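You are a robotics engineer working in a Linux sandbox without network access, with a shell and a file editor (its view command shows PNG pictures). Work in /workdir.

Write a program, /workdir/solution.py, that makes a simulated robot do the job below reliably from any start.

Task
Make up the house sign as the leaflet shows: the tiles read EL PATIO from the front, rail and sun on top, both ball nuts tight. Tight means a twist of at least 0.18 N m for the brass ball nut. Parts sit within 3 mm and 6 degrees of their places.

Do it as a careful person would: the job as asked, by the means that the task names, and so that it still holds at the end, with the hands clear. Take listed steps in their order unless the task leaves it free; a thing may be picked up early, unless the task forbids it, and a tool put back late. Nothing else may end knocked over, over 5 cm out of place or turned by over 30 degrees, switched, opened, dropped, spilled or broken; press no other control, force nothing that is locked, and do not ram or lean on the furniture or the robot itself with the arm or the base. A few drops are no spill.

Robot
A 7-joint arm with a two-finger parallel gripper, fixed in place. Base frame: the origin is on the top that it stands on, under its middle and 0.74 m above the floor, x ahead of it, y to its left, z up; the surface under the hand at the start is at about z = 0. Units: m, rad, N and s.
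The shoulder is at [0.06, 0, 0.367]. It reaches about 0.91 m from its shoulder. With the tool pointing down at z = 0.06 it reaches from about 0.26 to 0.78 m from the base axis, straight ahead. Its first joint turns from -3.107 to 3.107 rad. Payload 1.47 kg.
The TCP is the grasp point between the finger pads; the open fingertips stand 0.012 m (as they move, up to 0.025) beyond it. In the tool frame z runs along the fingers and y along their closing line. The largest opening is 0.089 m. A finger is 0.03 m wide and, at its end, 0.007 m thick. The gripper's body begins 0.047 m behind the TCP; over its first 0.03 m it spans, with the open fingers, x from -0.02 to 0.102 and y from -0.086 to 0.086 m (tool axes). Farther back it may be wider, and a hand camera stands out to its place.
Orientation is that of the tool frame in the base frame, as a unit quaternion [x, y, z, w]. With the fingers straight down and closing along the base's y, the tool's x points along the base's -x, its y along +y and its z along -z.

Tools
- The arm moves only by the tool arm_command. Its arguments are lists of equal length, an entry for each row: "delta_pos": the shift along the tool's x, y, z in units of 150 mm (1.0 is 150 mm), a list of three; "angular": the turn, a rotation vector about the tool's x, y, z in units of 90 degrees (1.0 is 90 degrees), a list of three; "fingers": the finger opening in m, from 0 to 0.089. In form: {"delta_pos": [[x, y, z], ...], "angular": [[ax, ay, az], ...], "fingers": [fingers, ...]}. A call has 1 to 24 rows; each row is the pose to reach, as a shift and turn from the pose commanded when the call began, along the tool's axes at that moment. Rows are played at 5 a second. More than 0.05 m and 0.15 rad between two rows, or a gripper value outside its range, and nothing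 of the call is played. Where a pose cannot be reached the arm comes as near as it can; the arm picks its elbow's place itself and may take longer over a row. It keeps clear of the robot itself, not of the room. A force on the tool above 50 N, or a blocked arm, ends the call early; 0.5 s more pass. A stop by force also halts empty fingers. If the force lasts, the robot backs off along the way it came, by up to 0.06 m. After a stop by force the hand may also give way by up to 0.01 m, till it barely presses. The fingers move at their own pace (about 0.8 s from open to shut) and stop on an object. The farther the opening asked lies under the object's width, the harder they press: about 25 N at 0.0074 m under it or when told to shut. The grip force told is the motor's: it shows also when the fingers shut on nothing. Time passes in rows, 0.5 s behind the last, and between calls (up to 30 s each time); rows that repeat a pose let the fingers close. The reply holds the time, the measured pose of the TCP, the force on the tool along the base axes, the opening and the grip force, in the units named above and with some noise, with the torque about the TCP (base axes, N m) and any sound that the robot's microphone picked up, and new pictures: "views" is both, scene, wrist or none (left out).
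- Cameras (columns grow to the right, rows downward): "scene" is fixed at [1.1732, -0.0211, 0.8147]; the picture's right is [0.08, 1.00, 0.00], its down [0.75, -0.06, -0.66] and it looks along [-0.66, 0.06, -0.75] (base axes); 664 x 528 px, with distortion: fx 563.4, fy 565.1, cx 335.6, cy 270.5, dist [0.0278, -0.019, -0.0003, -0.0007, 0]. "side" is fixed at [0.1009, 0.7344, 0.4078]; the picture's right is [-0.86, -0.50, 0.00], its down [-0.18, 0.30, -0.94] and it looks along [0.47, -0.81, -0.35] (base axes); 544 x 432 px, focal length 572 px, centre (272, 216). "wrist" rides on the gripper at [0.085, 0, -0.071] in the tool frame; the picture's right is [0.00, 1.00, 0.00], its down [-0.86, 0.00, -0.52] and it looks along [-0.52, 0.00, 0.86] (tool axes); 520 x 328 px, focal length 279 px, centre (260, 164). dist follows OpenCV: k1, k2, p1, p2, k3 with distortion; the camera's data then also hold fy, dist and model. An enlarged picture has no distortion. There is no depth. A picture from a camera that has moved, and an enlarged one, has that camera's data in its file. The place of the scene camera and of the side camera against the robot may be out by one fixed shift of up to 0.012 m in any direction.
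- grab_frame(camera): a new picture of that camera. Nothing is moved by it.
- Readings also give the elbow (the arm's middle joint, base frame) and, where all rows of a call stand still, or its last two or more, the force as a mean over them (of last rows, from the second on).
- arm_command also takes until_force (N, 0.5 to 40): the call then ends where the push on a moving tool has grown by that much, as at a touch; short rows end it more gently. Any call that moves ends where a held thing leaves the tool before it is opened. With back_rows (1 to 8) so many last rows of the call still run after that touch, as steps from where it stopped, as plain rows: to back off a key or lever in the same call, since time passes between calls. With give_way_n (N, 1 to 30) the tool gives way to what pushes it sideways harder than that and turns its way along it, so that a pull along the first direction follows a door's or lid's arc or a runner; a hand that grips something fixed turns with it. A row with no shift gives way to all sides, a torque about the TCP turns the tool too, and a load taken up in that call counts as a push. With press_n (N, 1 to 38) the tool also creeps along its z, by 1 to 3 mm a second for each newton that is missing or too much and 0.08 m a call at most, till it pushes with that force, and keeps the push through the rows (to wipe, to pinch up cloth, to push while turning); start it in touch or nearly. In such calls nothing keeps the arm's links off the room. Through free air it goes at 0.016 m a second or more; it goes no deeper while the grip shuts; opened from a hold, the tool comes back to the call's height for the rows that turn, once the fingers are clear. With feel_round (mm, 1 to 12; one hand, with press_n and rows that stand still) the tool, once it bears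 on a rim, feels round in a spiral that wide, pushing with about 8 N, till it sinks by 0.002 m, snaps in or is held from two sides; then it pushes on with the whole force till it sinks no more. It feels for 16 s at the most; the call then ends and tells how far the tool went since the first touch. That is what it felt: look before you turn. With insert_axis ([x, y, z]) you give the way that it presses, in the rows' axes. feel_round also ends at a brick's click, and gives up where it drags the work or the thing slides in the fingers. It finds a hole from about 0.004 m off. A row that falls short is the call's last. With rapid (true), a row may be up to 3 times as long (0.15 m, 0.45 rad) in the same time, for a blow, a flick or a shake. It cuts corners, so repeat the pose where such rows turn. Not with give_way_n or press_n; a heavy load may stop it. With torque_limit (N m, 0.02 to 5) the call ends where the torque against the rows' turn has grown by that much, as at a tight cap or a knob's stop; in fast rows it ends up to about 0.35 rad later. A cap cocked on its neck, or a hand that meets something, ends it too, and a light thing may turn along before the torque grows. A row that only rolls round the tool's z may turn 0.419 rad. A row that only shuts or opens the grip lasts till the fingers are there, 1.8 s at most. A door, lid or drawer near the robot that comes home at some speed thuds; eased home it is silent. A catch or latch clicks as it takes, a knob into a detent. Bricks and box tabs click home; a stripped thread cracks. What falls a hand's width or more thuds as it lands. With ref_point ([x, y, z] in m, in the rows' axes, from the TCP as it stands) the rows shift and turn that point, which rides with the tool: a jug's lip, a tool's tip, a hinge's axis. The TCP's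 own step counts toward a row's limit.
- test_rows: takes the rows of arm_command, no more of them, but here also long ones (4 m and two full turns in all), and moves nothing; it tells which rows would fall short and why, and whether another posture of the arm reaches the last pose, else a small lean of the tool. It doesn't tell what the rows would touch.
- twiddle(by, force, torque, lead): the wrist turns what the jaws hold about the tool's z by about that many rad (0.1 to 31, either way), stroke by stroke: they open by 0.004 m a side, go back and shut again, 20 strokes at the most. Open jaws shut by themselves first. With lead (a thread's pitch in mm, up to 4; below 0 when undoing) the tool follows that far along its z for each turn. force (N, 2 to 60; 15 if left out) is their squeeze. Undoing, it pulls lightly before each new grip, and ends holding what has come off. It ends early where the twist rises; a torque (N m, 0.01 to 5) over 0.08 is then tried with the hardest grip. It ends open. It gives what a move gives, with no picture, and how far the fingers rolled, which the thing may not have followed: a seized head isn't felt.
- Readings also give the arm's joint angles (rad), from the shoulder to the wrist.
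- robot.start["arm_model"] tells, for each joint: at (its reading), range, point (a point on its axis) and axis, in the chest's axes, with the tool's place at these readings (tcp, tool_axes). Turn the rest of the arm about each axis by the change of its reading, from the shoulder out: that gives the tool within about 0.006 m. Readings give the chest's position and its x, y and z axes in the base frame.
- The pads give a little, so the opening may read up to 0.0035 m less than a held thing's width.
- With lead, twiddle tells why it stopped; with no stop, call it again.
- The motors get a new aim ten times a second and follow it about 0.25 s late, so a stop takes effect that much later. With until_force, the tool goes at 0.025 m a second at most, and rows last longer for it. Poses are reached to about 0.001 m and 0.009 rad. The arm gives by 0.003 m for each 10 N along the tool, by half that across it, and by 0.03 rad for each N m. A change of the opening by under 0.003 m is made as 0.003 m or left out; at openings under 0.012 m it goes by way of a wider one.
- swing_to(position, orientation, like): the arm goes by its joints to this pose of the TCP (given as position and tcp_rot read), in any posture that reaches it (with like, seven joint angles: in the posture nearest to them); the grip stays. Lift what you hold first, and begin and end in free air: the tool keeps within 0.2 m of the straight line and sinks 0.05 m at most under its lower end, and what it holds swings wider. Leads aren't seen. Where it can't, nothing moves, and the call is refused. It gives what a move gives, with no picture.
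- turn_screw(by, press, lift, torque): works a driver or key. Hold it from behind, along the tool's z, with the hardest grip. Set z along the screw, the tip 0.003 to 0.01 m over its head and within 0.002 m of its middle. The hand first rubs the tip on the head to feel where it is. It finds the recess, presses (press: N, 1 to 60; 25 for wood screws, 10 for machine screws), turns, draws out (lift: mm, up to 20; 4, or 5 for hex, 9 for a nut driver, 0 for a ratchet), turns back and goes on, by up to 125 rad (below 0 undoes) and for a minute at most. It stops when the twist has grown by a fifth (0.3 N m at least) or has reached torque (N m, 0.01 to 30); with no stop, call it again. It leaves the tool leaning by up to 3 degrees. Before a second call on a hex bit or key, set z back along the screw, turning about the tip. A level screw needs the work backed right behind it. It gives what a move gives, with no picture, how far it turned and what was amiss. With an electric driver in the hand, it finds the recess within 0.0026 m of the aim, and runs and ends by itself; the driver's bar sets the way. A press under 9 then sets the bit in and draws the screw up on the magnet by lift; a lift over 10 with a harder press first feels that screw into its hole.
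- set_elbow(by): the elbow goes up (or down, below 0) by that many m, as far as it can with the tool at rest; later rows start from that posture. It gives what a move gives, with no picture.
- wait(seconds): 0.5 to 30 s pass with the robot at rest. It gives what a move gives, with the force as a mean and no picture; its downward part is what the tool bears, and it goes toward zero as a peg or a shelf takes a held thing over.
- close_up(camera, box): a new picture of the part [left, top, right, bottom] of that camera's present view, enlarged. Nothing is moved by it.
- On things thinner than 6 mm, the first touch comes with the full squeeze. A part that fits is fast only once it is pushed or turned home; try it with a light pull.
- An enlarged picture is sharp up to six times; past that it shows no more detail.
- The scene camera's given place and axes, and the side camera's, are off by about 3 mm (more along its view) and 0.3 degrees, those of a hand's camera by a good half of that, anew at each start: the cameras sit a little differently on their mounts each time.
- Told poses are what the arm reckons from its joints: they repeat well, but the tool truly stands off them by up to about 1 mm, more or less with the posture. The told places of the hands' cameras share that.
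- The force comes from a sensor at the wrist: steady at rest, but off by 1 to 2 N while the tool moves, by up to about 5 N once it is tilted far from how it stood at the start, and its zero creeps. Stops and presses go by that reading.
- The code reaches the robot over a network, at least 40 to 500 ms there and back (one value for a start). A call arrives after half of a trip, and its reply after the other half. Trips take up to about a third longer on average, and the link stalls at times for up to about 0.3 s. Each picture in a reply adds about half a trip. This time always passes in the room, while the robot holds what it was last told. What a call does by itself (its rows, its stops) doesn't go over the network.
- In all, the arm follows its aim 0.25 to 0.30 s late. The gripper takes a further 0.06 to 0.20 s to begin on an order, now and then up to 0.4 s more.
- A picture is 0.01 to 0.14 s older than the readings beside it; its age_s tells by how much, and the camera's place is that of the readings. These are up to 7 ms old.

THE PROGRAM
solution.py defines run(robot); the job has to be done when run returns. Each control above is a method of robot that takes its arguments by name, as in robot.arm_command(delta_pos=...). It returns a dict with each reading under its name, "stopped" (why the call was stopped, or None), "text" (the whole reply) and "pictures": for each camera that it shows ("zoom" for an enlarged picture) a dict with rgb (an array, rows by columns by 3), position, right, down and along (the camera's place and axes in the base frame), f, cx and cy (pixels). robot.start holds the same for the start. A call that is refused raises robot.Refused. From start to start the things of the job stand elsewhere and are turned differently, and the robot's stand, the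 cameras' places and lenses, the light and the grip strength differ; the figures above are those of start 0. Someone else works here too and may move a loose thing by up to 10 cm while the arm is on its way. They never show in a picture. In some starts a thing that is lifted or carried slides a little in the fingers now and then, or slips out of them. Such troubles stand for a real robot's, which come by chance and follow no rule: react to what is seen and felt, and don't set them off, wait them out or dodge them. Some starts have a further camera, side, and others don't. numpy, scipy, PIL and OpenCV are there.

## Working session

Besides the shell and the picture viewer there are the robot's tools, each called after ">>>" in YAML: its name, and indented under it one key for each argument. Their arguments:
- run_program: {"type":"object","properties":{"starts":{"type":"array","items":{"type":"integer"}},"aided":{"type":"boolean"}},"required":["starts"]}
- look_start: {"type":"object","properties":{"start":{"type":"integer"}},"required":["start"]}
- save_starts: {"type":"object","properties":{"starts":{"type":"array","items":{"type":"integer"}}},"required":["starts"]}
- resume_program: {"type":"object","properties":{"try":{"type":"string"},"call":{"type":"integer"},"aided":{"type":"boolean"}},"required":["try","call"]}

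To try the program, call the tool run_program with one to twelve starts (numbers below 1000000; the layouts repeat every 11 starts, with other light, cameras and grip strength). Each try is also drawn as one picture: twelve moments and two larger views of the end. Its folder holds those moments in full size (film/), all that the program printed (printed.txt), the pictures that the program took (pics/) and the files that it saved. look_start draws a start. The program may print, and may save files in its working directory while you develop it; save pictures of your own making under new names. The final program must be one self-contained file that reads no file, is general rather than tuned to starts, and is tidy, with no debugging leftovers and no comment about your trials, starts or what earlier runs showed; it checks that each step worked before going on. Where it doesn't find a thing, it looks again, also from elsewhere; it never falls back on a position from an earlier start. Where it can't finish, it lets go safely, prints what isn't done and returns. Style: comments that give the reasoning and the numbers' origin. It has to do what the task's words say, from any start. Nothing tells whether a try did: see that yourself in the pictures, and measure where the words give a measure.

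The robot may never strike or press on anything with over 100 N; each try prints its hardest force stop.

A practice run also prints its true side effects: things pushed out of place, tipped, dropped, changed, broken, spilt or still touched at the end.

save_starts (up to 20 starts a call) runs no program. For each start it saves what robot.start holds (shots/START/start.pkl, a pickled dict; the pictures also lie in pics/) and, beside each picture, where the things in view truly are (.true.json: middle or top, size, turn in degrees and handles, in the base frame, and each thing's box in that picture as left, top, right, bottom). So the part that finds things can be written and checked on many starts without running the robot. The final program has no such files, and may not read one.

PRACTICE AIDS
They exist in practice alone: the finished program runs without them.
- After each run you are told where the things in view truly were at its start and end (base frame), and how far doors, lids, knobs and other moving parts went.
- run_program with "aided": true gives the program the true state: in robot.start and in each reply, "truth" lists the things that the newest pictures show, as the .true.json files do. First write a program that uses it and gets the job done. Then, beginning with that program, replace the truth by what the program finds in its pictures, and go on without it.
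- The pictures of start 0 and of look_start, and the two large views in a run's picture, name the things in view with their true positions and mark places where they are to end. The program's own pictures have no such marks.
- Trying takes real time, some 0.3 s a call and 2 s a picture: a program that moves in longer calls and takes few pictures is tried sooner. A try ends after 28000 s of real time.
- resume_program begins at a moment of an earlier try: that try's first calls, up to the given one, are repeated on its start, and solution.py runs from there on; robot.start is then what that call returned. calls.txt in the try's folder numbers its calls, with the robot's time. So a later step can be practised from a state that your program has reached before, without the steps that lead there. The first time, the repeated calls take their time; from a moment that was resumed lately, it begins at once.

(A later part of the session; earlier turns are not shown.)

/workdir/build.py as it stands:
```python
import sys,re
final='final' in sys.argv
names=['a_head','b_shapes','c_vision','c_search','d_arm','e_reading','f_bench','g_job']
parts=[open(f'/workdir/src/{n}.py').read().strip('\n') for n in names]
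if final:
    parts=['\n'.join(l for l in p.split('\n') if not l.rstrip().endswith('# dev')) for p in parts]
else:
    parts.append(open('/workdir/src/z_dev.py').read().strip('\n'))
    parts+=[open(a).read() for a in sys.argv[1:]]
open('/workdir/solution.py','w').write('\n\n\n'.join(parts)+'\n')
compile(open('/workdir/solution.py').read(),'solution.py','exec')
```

```bash
cd /workdir && cat src/g_job.py
```

```text
# --------------------------------------------------------------------------------------
# Grips
# --------------------------------------------------------------------------------------

# The tool's pose on the part, the part's width there, and the opening for coming and going.
Grip = namedtuple("Grip", "pose width opening")
HOVER = 0.11           # lifts a tile's foot from its slot over the other tiles, even after a slide


def pinch(height, yaw, lean, width, play, spot=0.012, aside=0.0, axes=np.eye(4), roll=0):
    """The grip that puts a spot of the pads at that height on the part's axis, or on that of other axes.

    The spot lies so far behind the fingertips, and so far aside toward the camera.
    """
    pose = axes @ shift(z=height) @ pointing_down(yaw * DEG, lean * DEG, roll * DEG)
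    return Grip(pose @ shift(-aside, 0, spot - finger_tip(width)), width, width + 2 * play)


def across_lying_nut(yaw, lean, height, spot):
    """The grip on the two points that stand out farthest toward the pads, which stop just over the table."""
    axes = inverse(NUT_LYING) @ turn(z=yaw * DEG)
    points = carry(inverse(axes), np.vstack(NUT))
    first, last = points[points[:, 1].argmin()], points[points[:, 1].argmax()]
    span = last[1] - first[1]
    width = span if abs(np.sin(yaw * DEG)) > 0.8 else 2 * BALL_RADIUS      # or else the pads turn it square
    return pinch(height, 0, lean, width, 0.004 + (span - width) / 2, spot, -0.008 * np.sign(lean),
                 axes @ shift(*(first + last)[:2] / 2))


def leans(largest, step=5):
    """Least first; leaning toward the camera's side keeps the part in view and the camera high."""
    return sorted(range(-largest, largest + 1, step), key=lambda lean: max(lean, -3 * lean))


# Grips are listed best first: deep, so that a slide does not end in a fall, and upright.
# A tile is taken by its faces, which leaves room for its neighbours. At the edge of reach
# the hand leans far along the row, and has to grip higher to pass over the next tile.
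FACE_GRIPS = [pinch(TILE_HEIGHT - depth, yaw, lean, TILE_THICKNESS, 0.009)
              for depth, most in ((0.028, 10), (0.020, 20), (0.012, 55), (0.006, 55), (0.001, 55))
              for lean in leans(most) for yaw in (180, 0)]
EDGE_GRIPS = [pinch(TILE_HEIGHT - depth, yaw, lean, TILE_WIDTH, 0.006)
              for depth in (0.024, 0.012) for lean in leans(45) for yaw in (90, -90)]
RAIL_GRIPS = [pinch(0.016, yaw, 0, RAIL_WIDTH, 0.010) for yaw in (180, 0)]
SUN_GRIPS = [pinch(height, yaw, lean, SUN_THICKNESS, 0.009)
             for lean in leans(40, 10) for height in (0.032, 0.038) for yaw in (180, 0)]
NUT_GRIPS = [pinch(BALL_MIDDLE, yaw, lean, 2 * BALL_RADIUS, 0.007, spot)
             for lean in leans(60, 10) for spot in (0.022, 0.016, 0.010) for yaw in range(0, 360, 15)]
TURNING_GRIPS = [pinch(BALL_MIDDLE, yaw, 0, 2 * BALL_RADIUS, 0.007, 0.016) for yaw in range(0, 360, 15)]
GRIPS = {"rail": RAIL_GRIPS, "nut": NUT_GRIPS, "sun": SUN_GRIPS}

# A loose part that stands in a corner is first carried into the open: the rail by the ends of
# the sun's socket, a nut by the fingertips at any slant that keeps the pads off its collar.
CORNER_GRIPS = {"rail": [pinch(0.026, yaw, 0, SOCKET_LENGTH, 0.006, 0.006) for yaw in (90, -90)],
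                "nut": [pinch(BALL_MIDDLE, yaw, lean, 2 * BALL_RADIUS, 0.004, 0.007, roll=roll)
                        for roll in (0, 12, -12, 24, -24) for lean in leans(65) for yaw in range(0, 360, 10)]}

# A part that lies on its side is pinched along the axis that it fell about, with a corner of
# the pads and at a slant, so that the hand clears the table before and after standing it up.
# For the rail that is on the ends of the sun's socket, 2 mm clear of both bar and table.
LYING_RAIL_GRIPS = [pinch(0.020, -90 * side, lean * side, SOCKET_LENGTH, 0.006, 0.0, -0.015 * side,
                          shift(y=0.030 * np.cos(lean * DEG) - 0.009))
                    for lean in (65, 75, 90) for side in (1, -1)]
LYING_NUT_GRIPS = [pinch(BALL_MIDDLE, yaw, lean, 2 * BALL_RADIUS, play, 0.009, 0.008 * np.sign(lean))
                   for play in (0.007, 0.004) for lean in (60, 50, 70, -40) for yaw in (180, 0)]
# Where those have no room, it is first carried off by its top and its foot.
SPARE_RAIL_GRIPS = [pinch(0.012, yaw, 0, 0.032, 0.005, 0.009, axes=inverse(RAIL_LYING) @ shift(y=-0.007))
                    for yaw in (180, 0)]
SPARE_NUT_GRIPS = [across_lying_nut(way + side * yaw, lean, height, spot)
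                   for height, spot in ((0.012, 0.0075), (0.014, 0.005)) for lean in leans(65)
                   for yaw in (0, 10, 90, 80, 70, 60, 20, 30, 40, 50) for side in (1, -1) for way in (0, 180)]
# For each: how it lies, how it may be set up, and those two kinds of grip.
FALLEN = {"rail": (RAIL_LYING, RAIL_SET_UP, LYING_RAIL_GRIPS, SPARE_RAIL_GRIPS),
          "nut": (NUT_LYING, [np.eye(4)], LYING_NUT_GRIPS, SPARE_NUT_GRIPS)}
ROOMY, TIGHT = 0.004, 0.0012       # the hand's clearance: as wished for, and the arm's own error


def backed_off(part, tool, distance):
    """Nuts are come at along the fingers, so also under an overhang; the rest from above."""
    return tool @ shift(z=-distance) if part.name == "nut" else raised(tool, distance)


# --------------------------------------------------------------------------------------
# The job
# --------------------------------------------------------------------------------------

# The leaflet's steps 2 to 4, pocket by pocket from the reader's left.
TILE_STEPS = [["lemon", "E", "L", "flower"], ["P", "A", "T"], ["I", "O", "lemon"]]

NUT_LEAD_IN = 0.008        # so far a nut drops over its stud before the thread takes
THREAD_TURNS = 6           # of 1 mm each; a nut that stops before half of them is jammed
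# In N m, with a margin over the 0.18 asked for; less of one if the pads slip on the ball.
TORQUES = [0.25] * 5 + [0.22] * 2 + [0.2] * 2

# Offsets in mm along and across the pads, tried in turn when a part meets the rim; the
# chamfers catch about 2 mm. They reach farthest along the pads, where a part can swing.
OFFSETS = [(0, 0), (3, 0), (-3, 0), (0, 2), (0, -2), (6, 0), (-6, 0), (3, 2), (-3, -2), (3, -2), (-3, 2),
           (9, 0), (-9, 0)]
RIM = 0.0065           # from the middle of a slot, socket or hole to the flat beside it
HOME = 0.003           # a part this near to its seat has arrived


class Seat(namedtuple("Seat", "holder place depth")):
    """Where a part goes: what holds it (None for the table), its place there, how deep it slides in."""

    @property
    def pose(self):
        return self.holder.pose @ self.place if self.holder else self.place


class Job:
    def __init__(self, robot):
        self.hand = Hand(robot)
        self.bench = Bench(self.hand)
        self.to_do = [motif + " tile" for motif in chain(*TILE_STEPS)] + ["rail", "nut", "nut", "sun"]
        self.out_of_reach = []         # grips on the present part that the arm fell short of

    # Planning

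    def suits(self, part, grip, pose, margin):
        """Whether the hand can come to the part at that pose with that grip, and leave again."""
        joints = None
        for distance, opening, needed in [(0, grip.width, 0.001)] + [
                (distance, grip.opening, margin) for distance in (0, 0.015, 0.04, HOVER)]:
            tool = backed_off(part, pose @ grip.pose, distance)
            joints = self.hand.arm.solve(tool, joints)
            if joints is None or self.bench.room(tool, joints, opening, part) < needed:
                return False
        return self.hand.arm.solve(tool) is not None       # also when coming from afar

    def plan(self, part, seats, grips=None):
        """The best grip that suits the part both where it is and in one of the seats, with that seat."""
        grips = [grip for grip in grips or GRIPS.get(part.name, FACE_GRIPS + EDGE_GRIPS)
                 if all(grip is not other for other in self.out_of_reach)]
        for margin, grip in product((ROOMY, TIGHT) if part.upright else (TIGHT,), grips):
            if self.suits(part, grip, part.pose, margin):
                for seat in seats:
                    above = raised(seat.pose @ grip.pose, HOVER)
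                    if self.suits(part, grip, seat.pose, margin) and self.hand.arm.solve(above) is not None:
                        return grip, seat
        return None

    def free_slots(self, tile):
        """The empty slots of the stands from which the tile could be taken by its faces."""
        return [Seat(stand, slot @ way, POCKET_DEPTH)
                for stand in self.bench.named("tile stand") for slot in SLOTS
                if all(gap(other.place, slot)[0] > 0.01 for other in self.bench.held_by(stand))
                and any(self.suits(tile, grip, stand.pose @ slot, ROOMY) for grip in FACE_GRIPS[:50])
                for way in (np.eye(4), HALF_TURN)]

    def free_ground(self, part):
        """Open places on the table, the nearest first. The long rail stays in the line in which it lies."""
        here = on_table(*part.middle[:2], heading(part.pose))
        spacing, yaws = (0.02, (0, 180)) if part.name == "rail" else (0.05, range(0, 360, 60))
        steps = sorted(product(np.arange(-9, 10) * spacing, repeat=2), key=np.linalg.norm)
        places = (shift(*step) @ here @ turn(z=yaw * DEG) for step in steps for yaw in yaws)
        return (place for place in places if self.bench.is_free(part, place))

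    def carry_off(self, part, grips, next_grips, rests):
        """A plan for moving a loose part to where one of the next grips suits it, in each of those rests."""
        seats = (Seat(None, place @ rests[0], 0.0) for place in self.free_ground(part) if any(
            all(self.suits(part, grip, place @ rest, TIGHT) for rest in rests) for grip in next_grips))
        return self.plan(part, list(islice(seats, 30)), grips)

    def rescue(self, part):
        """A plan for standing a fallen part up or, failing that, for laying it where that can be done."""
        lying, set_up, grips, spare_grips = FALLEN[part.name]
        places = list(islice(self.free_ground(part), 80))
        return (self.plan(part, [Seat(None, place @ rest, 0.0) for rest in set_up for place in places], grips)
                or self.carry_off(part, spare_grips + grips, grips[:6], [lying, set_up[-1]]))

    def make_room(self, part, seats):
        """A plan for a part that no grip suits: it goes elsewhere first, or else the tiles beside it do."""
        if part.name in CORNER_GRIPS:
            return self.carry_off(part, CORNER_GRIPS[part.name], GRIPS[part.name][:24], [np.eye(4)])
        for _ in range(4 if part.shape is TILE else 0):
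            near = [tile for tile in self.bench.held_by(part.holder) if gap(tile.pose, part.pose)[0] < 0.06]
            for tile in sorted(near, key=lambda tile: tile is not part):
                slots = [slot for slot in self.free_slots(tile) if gap(slot.pose, part.pose)[0] > 0.06]
                if self.plan(tile, slots):
                    log("park", tile.name)  # dev
                    self.bring(tile, slots)
                    break
            plan = self.plan(part, seats)
            if plan:
                return plan
        return None

    # Moving one part

    def bring(self, part, seats):
        """Take the part to one of the seats, going after it if it is moved or slips away."""
        bench, needed, self.out_of_reach = self.bench, 0.7, []
        for _ in range(10):
            plan = (self.plan(part, seats) or self.make_room(part, seats)) if part.upright else self.rescue(part)
            if plan is None:
                raise Trouble(f"there is no room to grip the {part.name}")
            grip, seat = plan
            log("grip", part.name, rotation_vector(grip.pose), grip.pose[:3, 3], grip.width, seat.pose[:3, 3])  # dev
            if not self.look_closely(part, grip, needed):
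                bench.find_again(part.holder or part)
                needed = 0.5
            elif self.suits(part, grip, part.pose, TIGHT):      # or else the plan is stale
                try:
                    self.transfer(part, grip, seat)
                    if seat.holder:
                        return
                except Mishap as mishap:
                    print(f"The {part.name} is tried again: {mishap}.")
                if part.holder is None:
                    bench.find_again(part)
        raise Trouble(f"the {part.name} could not be brought to its place")

    def look_closely(self, part, grip, needed):
        """Measure the part just before it is gripped; returns whether it was where expected."""
        bench, base = self.bench, part.holder or part
        self.hand.set_fingers(FULLY_OPEN)
        if part.name != "rail":
            bench.travel(backed_off(part, part.pose @ grip.pose, HOVER))
        for view in islice(bench.views_of(base), 2):
            if bench.refine(base, [view], 0.008, needed):
                if part.shape is not TILE:
                    return True
                pose, agreement = bench.measure(part, view, 0.003)      # it has some play in its slot
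                if agreement >= needed:
                    part.place = inverse(base.pose) @ pose
                    return True
        return False

    def transfer(self, part, grip, seat):
        """Grip the part and set it in the seat. If that fails, the hand still ends empty and raised."""
        origin = Seat(part.holder, part.place, POCKET_DEPTH if part.holder else 0.0)
        unloaded = self.take(part, grip)
        try:
            self.lift(part, unloaded)
            self.put(part, grip, seat)
        except (Trouble, self.hand.robot.Refused):
            self.put_back(part, grip, origin)
            raise
        self.let_go(part, grip, seat)
        if seat.holder:
            self.inspect(part)

    def take(self, part, grip):
        """Close the fingers on the part; returns the torque on the hand just before that."""
        hand, tool = self.hand, part.pose @ grip.pose
        hand.set_fingers(grip.opening)
        self.bench.travel(backed_off(part, tool, HOVER))
        touched = hand.move(tool, 0.01, until_force=6)
        hand.rest()
        slack, unloaded = inverse(hand.pose) @ tool, hand.torque
        if np.linalg.norm(slack[:3, 3]) < 0.003:
            hand.set_fingers(0.0)
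        elif not touched:
            self.out_of_reach.append(grip)
        if abs(hand.opening - grip.width) > 0.004:
            self.let_go(part, grip, Seat(part.holder, part.place, 0.0))
            raise Mishap("the fingers missed it")
        # Closing centres the part between the pads; along them it stays where it stood.
        hand.gripped = hand.opening
        part.seat(hand, shift(slack[0, 3], 0, slack[2, 3]) @ turn(y=rotation_vector(slack)[1]) @ inverse(grip.pose))
        keep("shut " + part.name, (hand.look(carry(hand.pose, [0, 0, 0.03]), 1.5), part.place))  # dev
        return unloaded

    def lift(self, part, unloaded):
        """Slowly out of the slot, then up."""
        hand, tool = self.hand, self.hand.aim
        stopped = hand.move(backed_off(part, tool, 0.02), 0.004)
        hand.rest()
        log("torque", part.name, hand.torque - unloaded)  # dev
        if np.linalg.norm((hand.torque - unloaded)[:2]) > 0.15:      # the rail's 4.3 N, 35 mm off its middle
            raise Mishap("it hangs askew")
        if stopped or hand.move(backed_off(part, tool, HOVER), 0.02):
            raise Mishap("it did not come free")

    def put(self, part, grip, seat):
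        hand, bench = self.hand, self.bench
        bench.travel(raised(seat.pose @ inverse(part.place), HOVER))
        if seat.holder in bench.named("tile stand") and not any(
                bench.refine(seat.holder, [view], 0.008, 0.5) for view in islice(bench.views_of(seat.holder), 2)):
            raise Trouble("a tile stand is no longer where it was")
        keep("held " + part.name, (hand.look(carry(hand.pose, [0, 0, 0.03]), 1.5), part.place))  # dev
        if part.shape is TILE:      # pass the neighbours on the side that has more room
            tool = max((seat.pose @ shift(x) @ inverse(part.place) for x in (0, -0.0025, 0.0025, -0.006, 0.006)),
                       key=lambda tool: bench.room(raised(tool, 0.04), hand.joints, grip.width))
            bench.travel(raised(tool, HOVER))
            hand.move(raised(tool, seat.depth + 0.012), 0.01, until_force=4)
        if not self.insert(part, seat):
            raise Mishap("it did not go into its place")

    def insert(self, part, seat):
        """Feel the part into its seat; returns whether it got there."""
        hand, goal, slid = self.hand, seat.pose, None
        across = hand.aim[:3, 1]

        def attempt(offset, rise):
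            tool = shift(*offset) @ goal @ inverse(part.place)
            height = hand.aim[2, 3] - tool[2, 3]
            height = min(max(height, seat.depth), HOVER - rise) + rise
            hand.move(raised(hand.aim, tool[2, 3] + height - hand.aim[2, 3]), 0.005)
            hand.move(raised(tool, height), 0.005)
            hand.move(raised(tool, min(height, seat.depth + 0.012)), 0.01, until_force=4)
            log("attempt", offset * 1000)  # dev
            return self.feel_down(part, tool, seat)

        for along, sideways in OFFSETS:
            offset = (along * np.cross(across, UP) + sideways * across) / 1000
            height = attempt(offset, 0.003)
            if slid is None and HOME <= height < seat.depth + LONGEST_SLIDE:
                # It may have slid in the fingers. A touch on the flat of the rim tells how far.
                if part.name != "nut" or height < seat.depth + HOME:
                    height = attempt(offset + RIM * goal[:3, 1], min(height, seat.depth) + 0.003)
                slid = height - seat.depth
                log("slid", slid * 1000)  # dev
                part.place = inverse(hand.pose) @ raised(part.pose, -slid)
                if part.name == "nut" and slid > HOME:      # a ball that slides also turns
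                    return False
                height = attempt(offset, 0.003)
            if height < HOME:
                return height > -HOME        # or else it went down beside its place
        return False

    def feel_down(self, part, tool, seat):
        """Lower the part until it stops, and return its height over the seat.

        The push is light until the part is past the chamfer, since a corner on the rim would
        turn it in the fingers. Between pushes the hand gives way to the side force.
        """
        hand, unloaded = self.hand, self.hand.force
        heights = [np.inf, part.position[2] - seat.pose[2, 3]]
        while heights[-2] - heights[-1] > 0.0003 and heights[-1] > HOME / 2:
            hand.move(raised(tool, -0.006), 0.001, until_force=4 if heights[-1] > seat.depth - 0.002 else 9)
            heights.append(part.position[2] - seat.pose[2, 3])
            log("feel", part.name, (inverse(seat.pose) @ part.pose)[:3, 3] * 1000, hand.force - unloaded)  # dev
            tool = shift(*(hand.force - unloaded)[:2] * 0.0002) @ tool
        return heights[-1]

    def put_back(self, part, grip, origin):
        """Set down, where it came from, whatever is still in the fingers, and let go."""
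        hand, tool = self.hand, origin.pose @ grip.pose
        hand.gripped = None
        if hand.opening > 0.002:
            on_its_way_up = backed_off(part, tool, gap(tool, hand.aim)[0])
            if gap(on_its_way_up, hand.aim)[0] > 0.01:
                hand.move(raised(hand.aim, 0.05))
                self.bench.travel(backed_off(part, tool, HOVER))
            hand.move(tool, 0.004, until_force=3)
            if origin.holder and hand.opening > 0.002:
                self.insert(part, origin)
        elif origin.holder is None:
            origin = Seat(None, shift(*(hand.pose - tool)[:2, 3]) @ origin.place, 0.0)     # it fell here
        self.let_go(part, grip, origin)

    def let_go(self, part, grip, seat):
        hand = self.hand
        hand.set_fingers(grip.opening)
        part.seat(seat.holder, seat.place)
        left = gap(seat.pose @ grip.pose, hand.aim)[0]
        hand.move(backed_off(part, hand.aim, max(HOVER - left, 0)))

    def inspect(self, part):
        """See that the part, now let go, sits in its place."""
        self.hand.set_fingers(FULLY_OPEN)
        for view in self.bench.views_of(part):
            keep("placed " + part.name, (view, part.pose))  # dev
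            pose, agreement = self.bench.measure(part, view, 0.005)
            if agreement > 0.4 and gap(pose, part.pose)[0] < 0.0035:
                return
        raise Trouble(f"the {part.name} is not seen in its place")

    def tighten(self, nut):
        """Spin the nut down; it is tight once a fresh try meets the torque without turning."""
        hand, seat = self.hand, Seat(nut.holder, nut.place, 0.0)
        plan = self.plan(nut, [seat], TURNING_GRIPS)
        if plan is None:
            raise Trouble("there is no room to turn a nut")
        grip, rolled = plan[0], 0.0
        self.bench.travel(raised(nut.pose @ grip.pose, 0.05))
        hand.set_fingers(grip.opening)
        hand.move(nut.pose @ grip.pose, 0.01, until_force=6)
        for torque in TORQUES:
            reply = hand.note(hand.robot.twiddle(by=31.0, lead=1.0, torque=torque))
            hand.aim = hand.pose
            log("twiddled", (inverse(nut.pose @ grip.pose) @ hand.pose)[:3, 3] * 1000)  # dev
            rolled += reply["fingers rolled"]
            tight = "torque asked" in (reply["stopped"] or "") and reply["fingers rolled"] < 0.3
            if tight:
                break
        self.let_go(nut, grip, seat._replace(place=shift(seat.place[0, 3], 0, POST_TOP + RAIL_HEIGHT)))
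        if not tight or rolled < THREAD_TURNS * np.pi:
            raise Trouble("a nut does not screw down tight")
        self.inspect(nut)

    # The leaflet's steps

    def set_tiles(self, frame):
        pockets = iter(POCKETS)
        for step in TILE_STEPS:
            moves = []
            for motif, pocket in zip(step, pockets):
                # Of two alike the nearer goes first, which frees a slot within easy reach.
                tile = min((tile for tile in self.bench.named(motif + " tile") if tile.holder is not frame),
                           key=lambda tile: np.linalg.norm(tile.position))
                moves.append((tile, [Seat(frame, pocket, POCKET_DEPTH)]))
            # A tile that can only be taken by its edges goes in before its neighbours, but
            # after the others, whose slots it may need.
            awkward = np.array([self.plan(*move, FACE_GRIPS) is None for move in moves])
            beside = np.convolve(awkward, [1, 0, 1])[1:-1] > 0
            for index in np.argsort(np.where(awkward, 1, 2 * beside), kind="stable"):
                tile, seats = moves[index]
                self.bring(tile, seats)
                self.to_do.remove(tile.name)

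    def set_nuts(self, frame):
        for x in POSTS:
            stud = shift(x, 0, STUD_TOP - NUT_LEAD_IN)
            nut = min((nut for nut in self.bench.named("nut") if nut.holder is None),
                      key=lambda nut: gap(nut.pose, frame.pose @ stud)[0])
            self.bring(nut, [Seat(frame, stud @ turn(z=yaw * DEG), NUT_LEAD_IN) for yaw in range(0, 360, 30)])
            self.tighten(nut)
            self.to_do.remove("nut")

    def read_sign(self, frame):
        """Read the finished sign from the front, half by half; this also leaves the hand clear of it."""
        for side in (-1, 1):
            view = self.bench.look_from_front(carry(frame.pose, [side * 0.095, 0, 0.06]), frame.pose[:3, 1], 0.27)
            keep("final", view)  # dev
            for tile in self.bench.held_by(frame):
                if tile.shape is TILE and tile.place[0, 3] * side > 0:
                    score = likeness(face_of(view, tile), tile.name.split()[0])
                    log("sign", tile.name, score)  # dev
                    if score < 0.6:
                        raise Trouble(f"the {tile.name} cannot be read in its place")

    def make_sign(self):
        bench = self.bench
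        bench.survey()
        bench.calibrate()
        bench.read_tiles(list(chain(*TILE_STEPS)))
        (frame,), (rail,), (sun,) = bench.named("frame"), bench.named("rail"), bench.named("sun")
        self.set_tiles(frame)
        self.bring(rail, [Seat(frame, shift(z=POST_TOP) @ way, STUD_TOP - POST_TOP) for way in (np.eye(4), HALF_TURN)])
        self.to_do.remove("rail")
        self.set_nuts(frame)
        self.bring(sun, [Seat(rail, SOCKET @ way, POCKET_DEPTH) for way in (np.eye(4), HALF_TURN)])
        self.to_do.remove("sun")
        self.read_sign(frame)


def run(robot):
    job = Job(robot)
    try:
        job.make_sign()
        print("The sign is made up.")
    except (Trouble, robot.Refused) as trouble:
        log(_traceback.format_exc())  # dev
        print(f"Stopped: {trouble}. Not done: {', '.join(job.to_do) or 'the last check'}.")
```

```bash
cd /workdir && python3 build.py && cat src/z_dev.py && wc -l solution.py
```

```text
# ---- development only ----
import pickle as _pickle, time as _time, traceback as _traceback
np.set_printoptions(precision=4, suppress=True, linewidth=200)
_log = open("log.txt", "w")
_count = [0, 0]
_t0 = _time.time()
def log(*words):
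    print(*[round(float(w), 4) if isinstance(w, (float, np.floating)) else w for w in words], file=_log, flush=True)
def _plain(x):
    if isinstance(x, View):
        return dict(view=True, jpg=cv2.imencode(".png", x.rgb)[1], f=x.f, middle=x.middle, told=x.told, pose=x.pose, tool=x.tool, opening=x.opening)
    if isinstance(x, (list, tuple)):
        return [_plain(y) for y in x]
    return x
_kept = open("kept.pkl", "wb")
def keep(tag, what):
    _count[0] += 1
    log("keep", _count[0], tag)
    _pickle.dump((_count[0], tag, _plain(what), [(t.name, t.pose, getattr(t.holder, "name", "hand" if t.holder else None)) for t in _job[0].bench.things], _truth[0]), _kept); _kept.flush()
_job = []
_truth = [None]
_init = Job.__init__
def _job_init(self, robot):
    _job.append(self); _init(self, robot)
Job.__init__ = _job_init
_view_init = View.__init__
def _vinit(self, picture, told, correction, tool, opening):
    _view_init(self, picture, told, correction, tool, opening); self.opening = opening
View.__init__ = _vinit
_refine = Bench.refine
def _refine2(self, thing, views, *a, **k):
    if len(views) < 3: keep("refine " + thing.name, (views, thing.pose))
    return _refine(self, thing, views, *a, **k)
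Bench.refine = _refine2
def _mid(m): return carry(m.pose, (m.bounds[0] + m.bounds[1]) / 2)
def _same(mine, true):
    if mine.endswith("tile"): return true.endswith("tile") and (mine == "tile" or true.replace("letter ", "") == mine.lower())
    return {"rail": "top rail", "nut": "brass ball nut", "sun": "sun crest", "tile stand": "tile stand", "leaflet": "house sign leaflet"}.get(mine) == true
class _Robot:
    def __init__(self, robot):
        self._r = robot; self.start = robot.start; self.Refused = robot.Refused
    def __getattr__(self, name):
        def call(**k):
            r = getattr(self._r, name)(**k)
            _count[1] += 1
            if r.get("truth") is not None and name in ("grab_frame", "close_up"):
                tr = r["truth"]; tr = tr["things"] if isinstance(tr, dict) else tr
                _truth[0] = tr
                for t in tr:
                    if "centre" not in t: continue
                    mine = [(np.linalg.norm(_mid(m) - t["centre"]), m) for m in _job[0].bench.things if _same(m.name, t["name"])]
                    if mine:
                        d, m = min(mine, key=lambda p: p[0]); held = m.holder is _job[0].hand
                        if held or d > 0.004 or t.get("tilt", 0) > 2:
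                            e = t["centre"] - _mid(m)
                            log("   TRUE", "HELD" if held else "OFF", t["name"], t["centre"], "err", (e @ (_job[0].hand.pose if held else m.pose)[:3, :3] * 1000).round(1), "yaw", t["yaw"], round(heading(m.pose) / DEG), "tilt", t.get("tilt"))
            if "position" in r and name != "wait":
                extra = {a: b for a, b in k.items() if a not in ("delta_pos", "angular", "fingers", "position", "orientation", "like")}
                log(f"  [{_count[1]}] {name[:5]} t{r['t']} n{len(k.get('fingers', []))}", extra or "", r["position"], "F", r["force"], "M", r["ft_torque"], "o", r["opening"], "q", r["joint angles"], r["stopped"] or "")
                lines = [l for l in r["text"].split("\n") if l.split(":")[0] not in ("t", "position", "tcp_rot", "force", "ft_torque", "opening", "grip_force", "joint angles", "elbow", "chest position", "chest axes")]
                if lines: log("     TEXT", " | ".join(lines))
            return r
        return call
_run = run
def run(robot):
    try:
        _run(_Robot(robot))
    except Exception:
        log(_traceback.format_exc()); print(_traceback.format_exc().strip().split("\n")[-1][-110:])
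        try:
            _Robot(robot).wait(seconds=2); _Robot(robot).grab_frame(camera="scene"); _Robot(robot).grab_frame(camera="wrist")
        except Exception: pass
    print("real", round(_time.time() - _t0), "cpu", round(_time.process_time()), "calls", _count[1])
1664 solution.py
```

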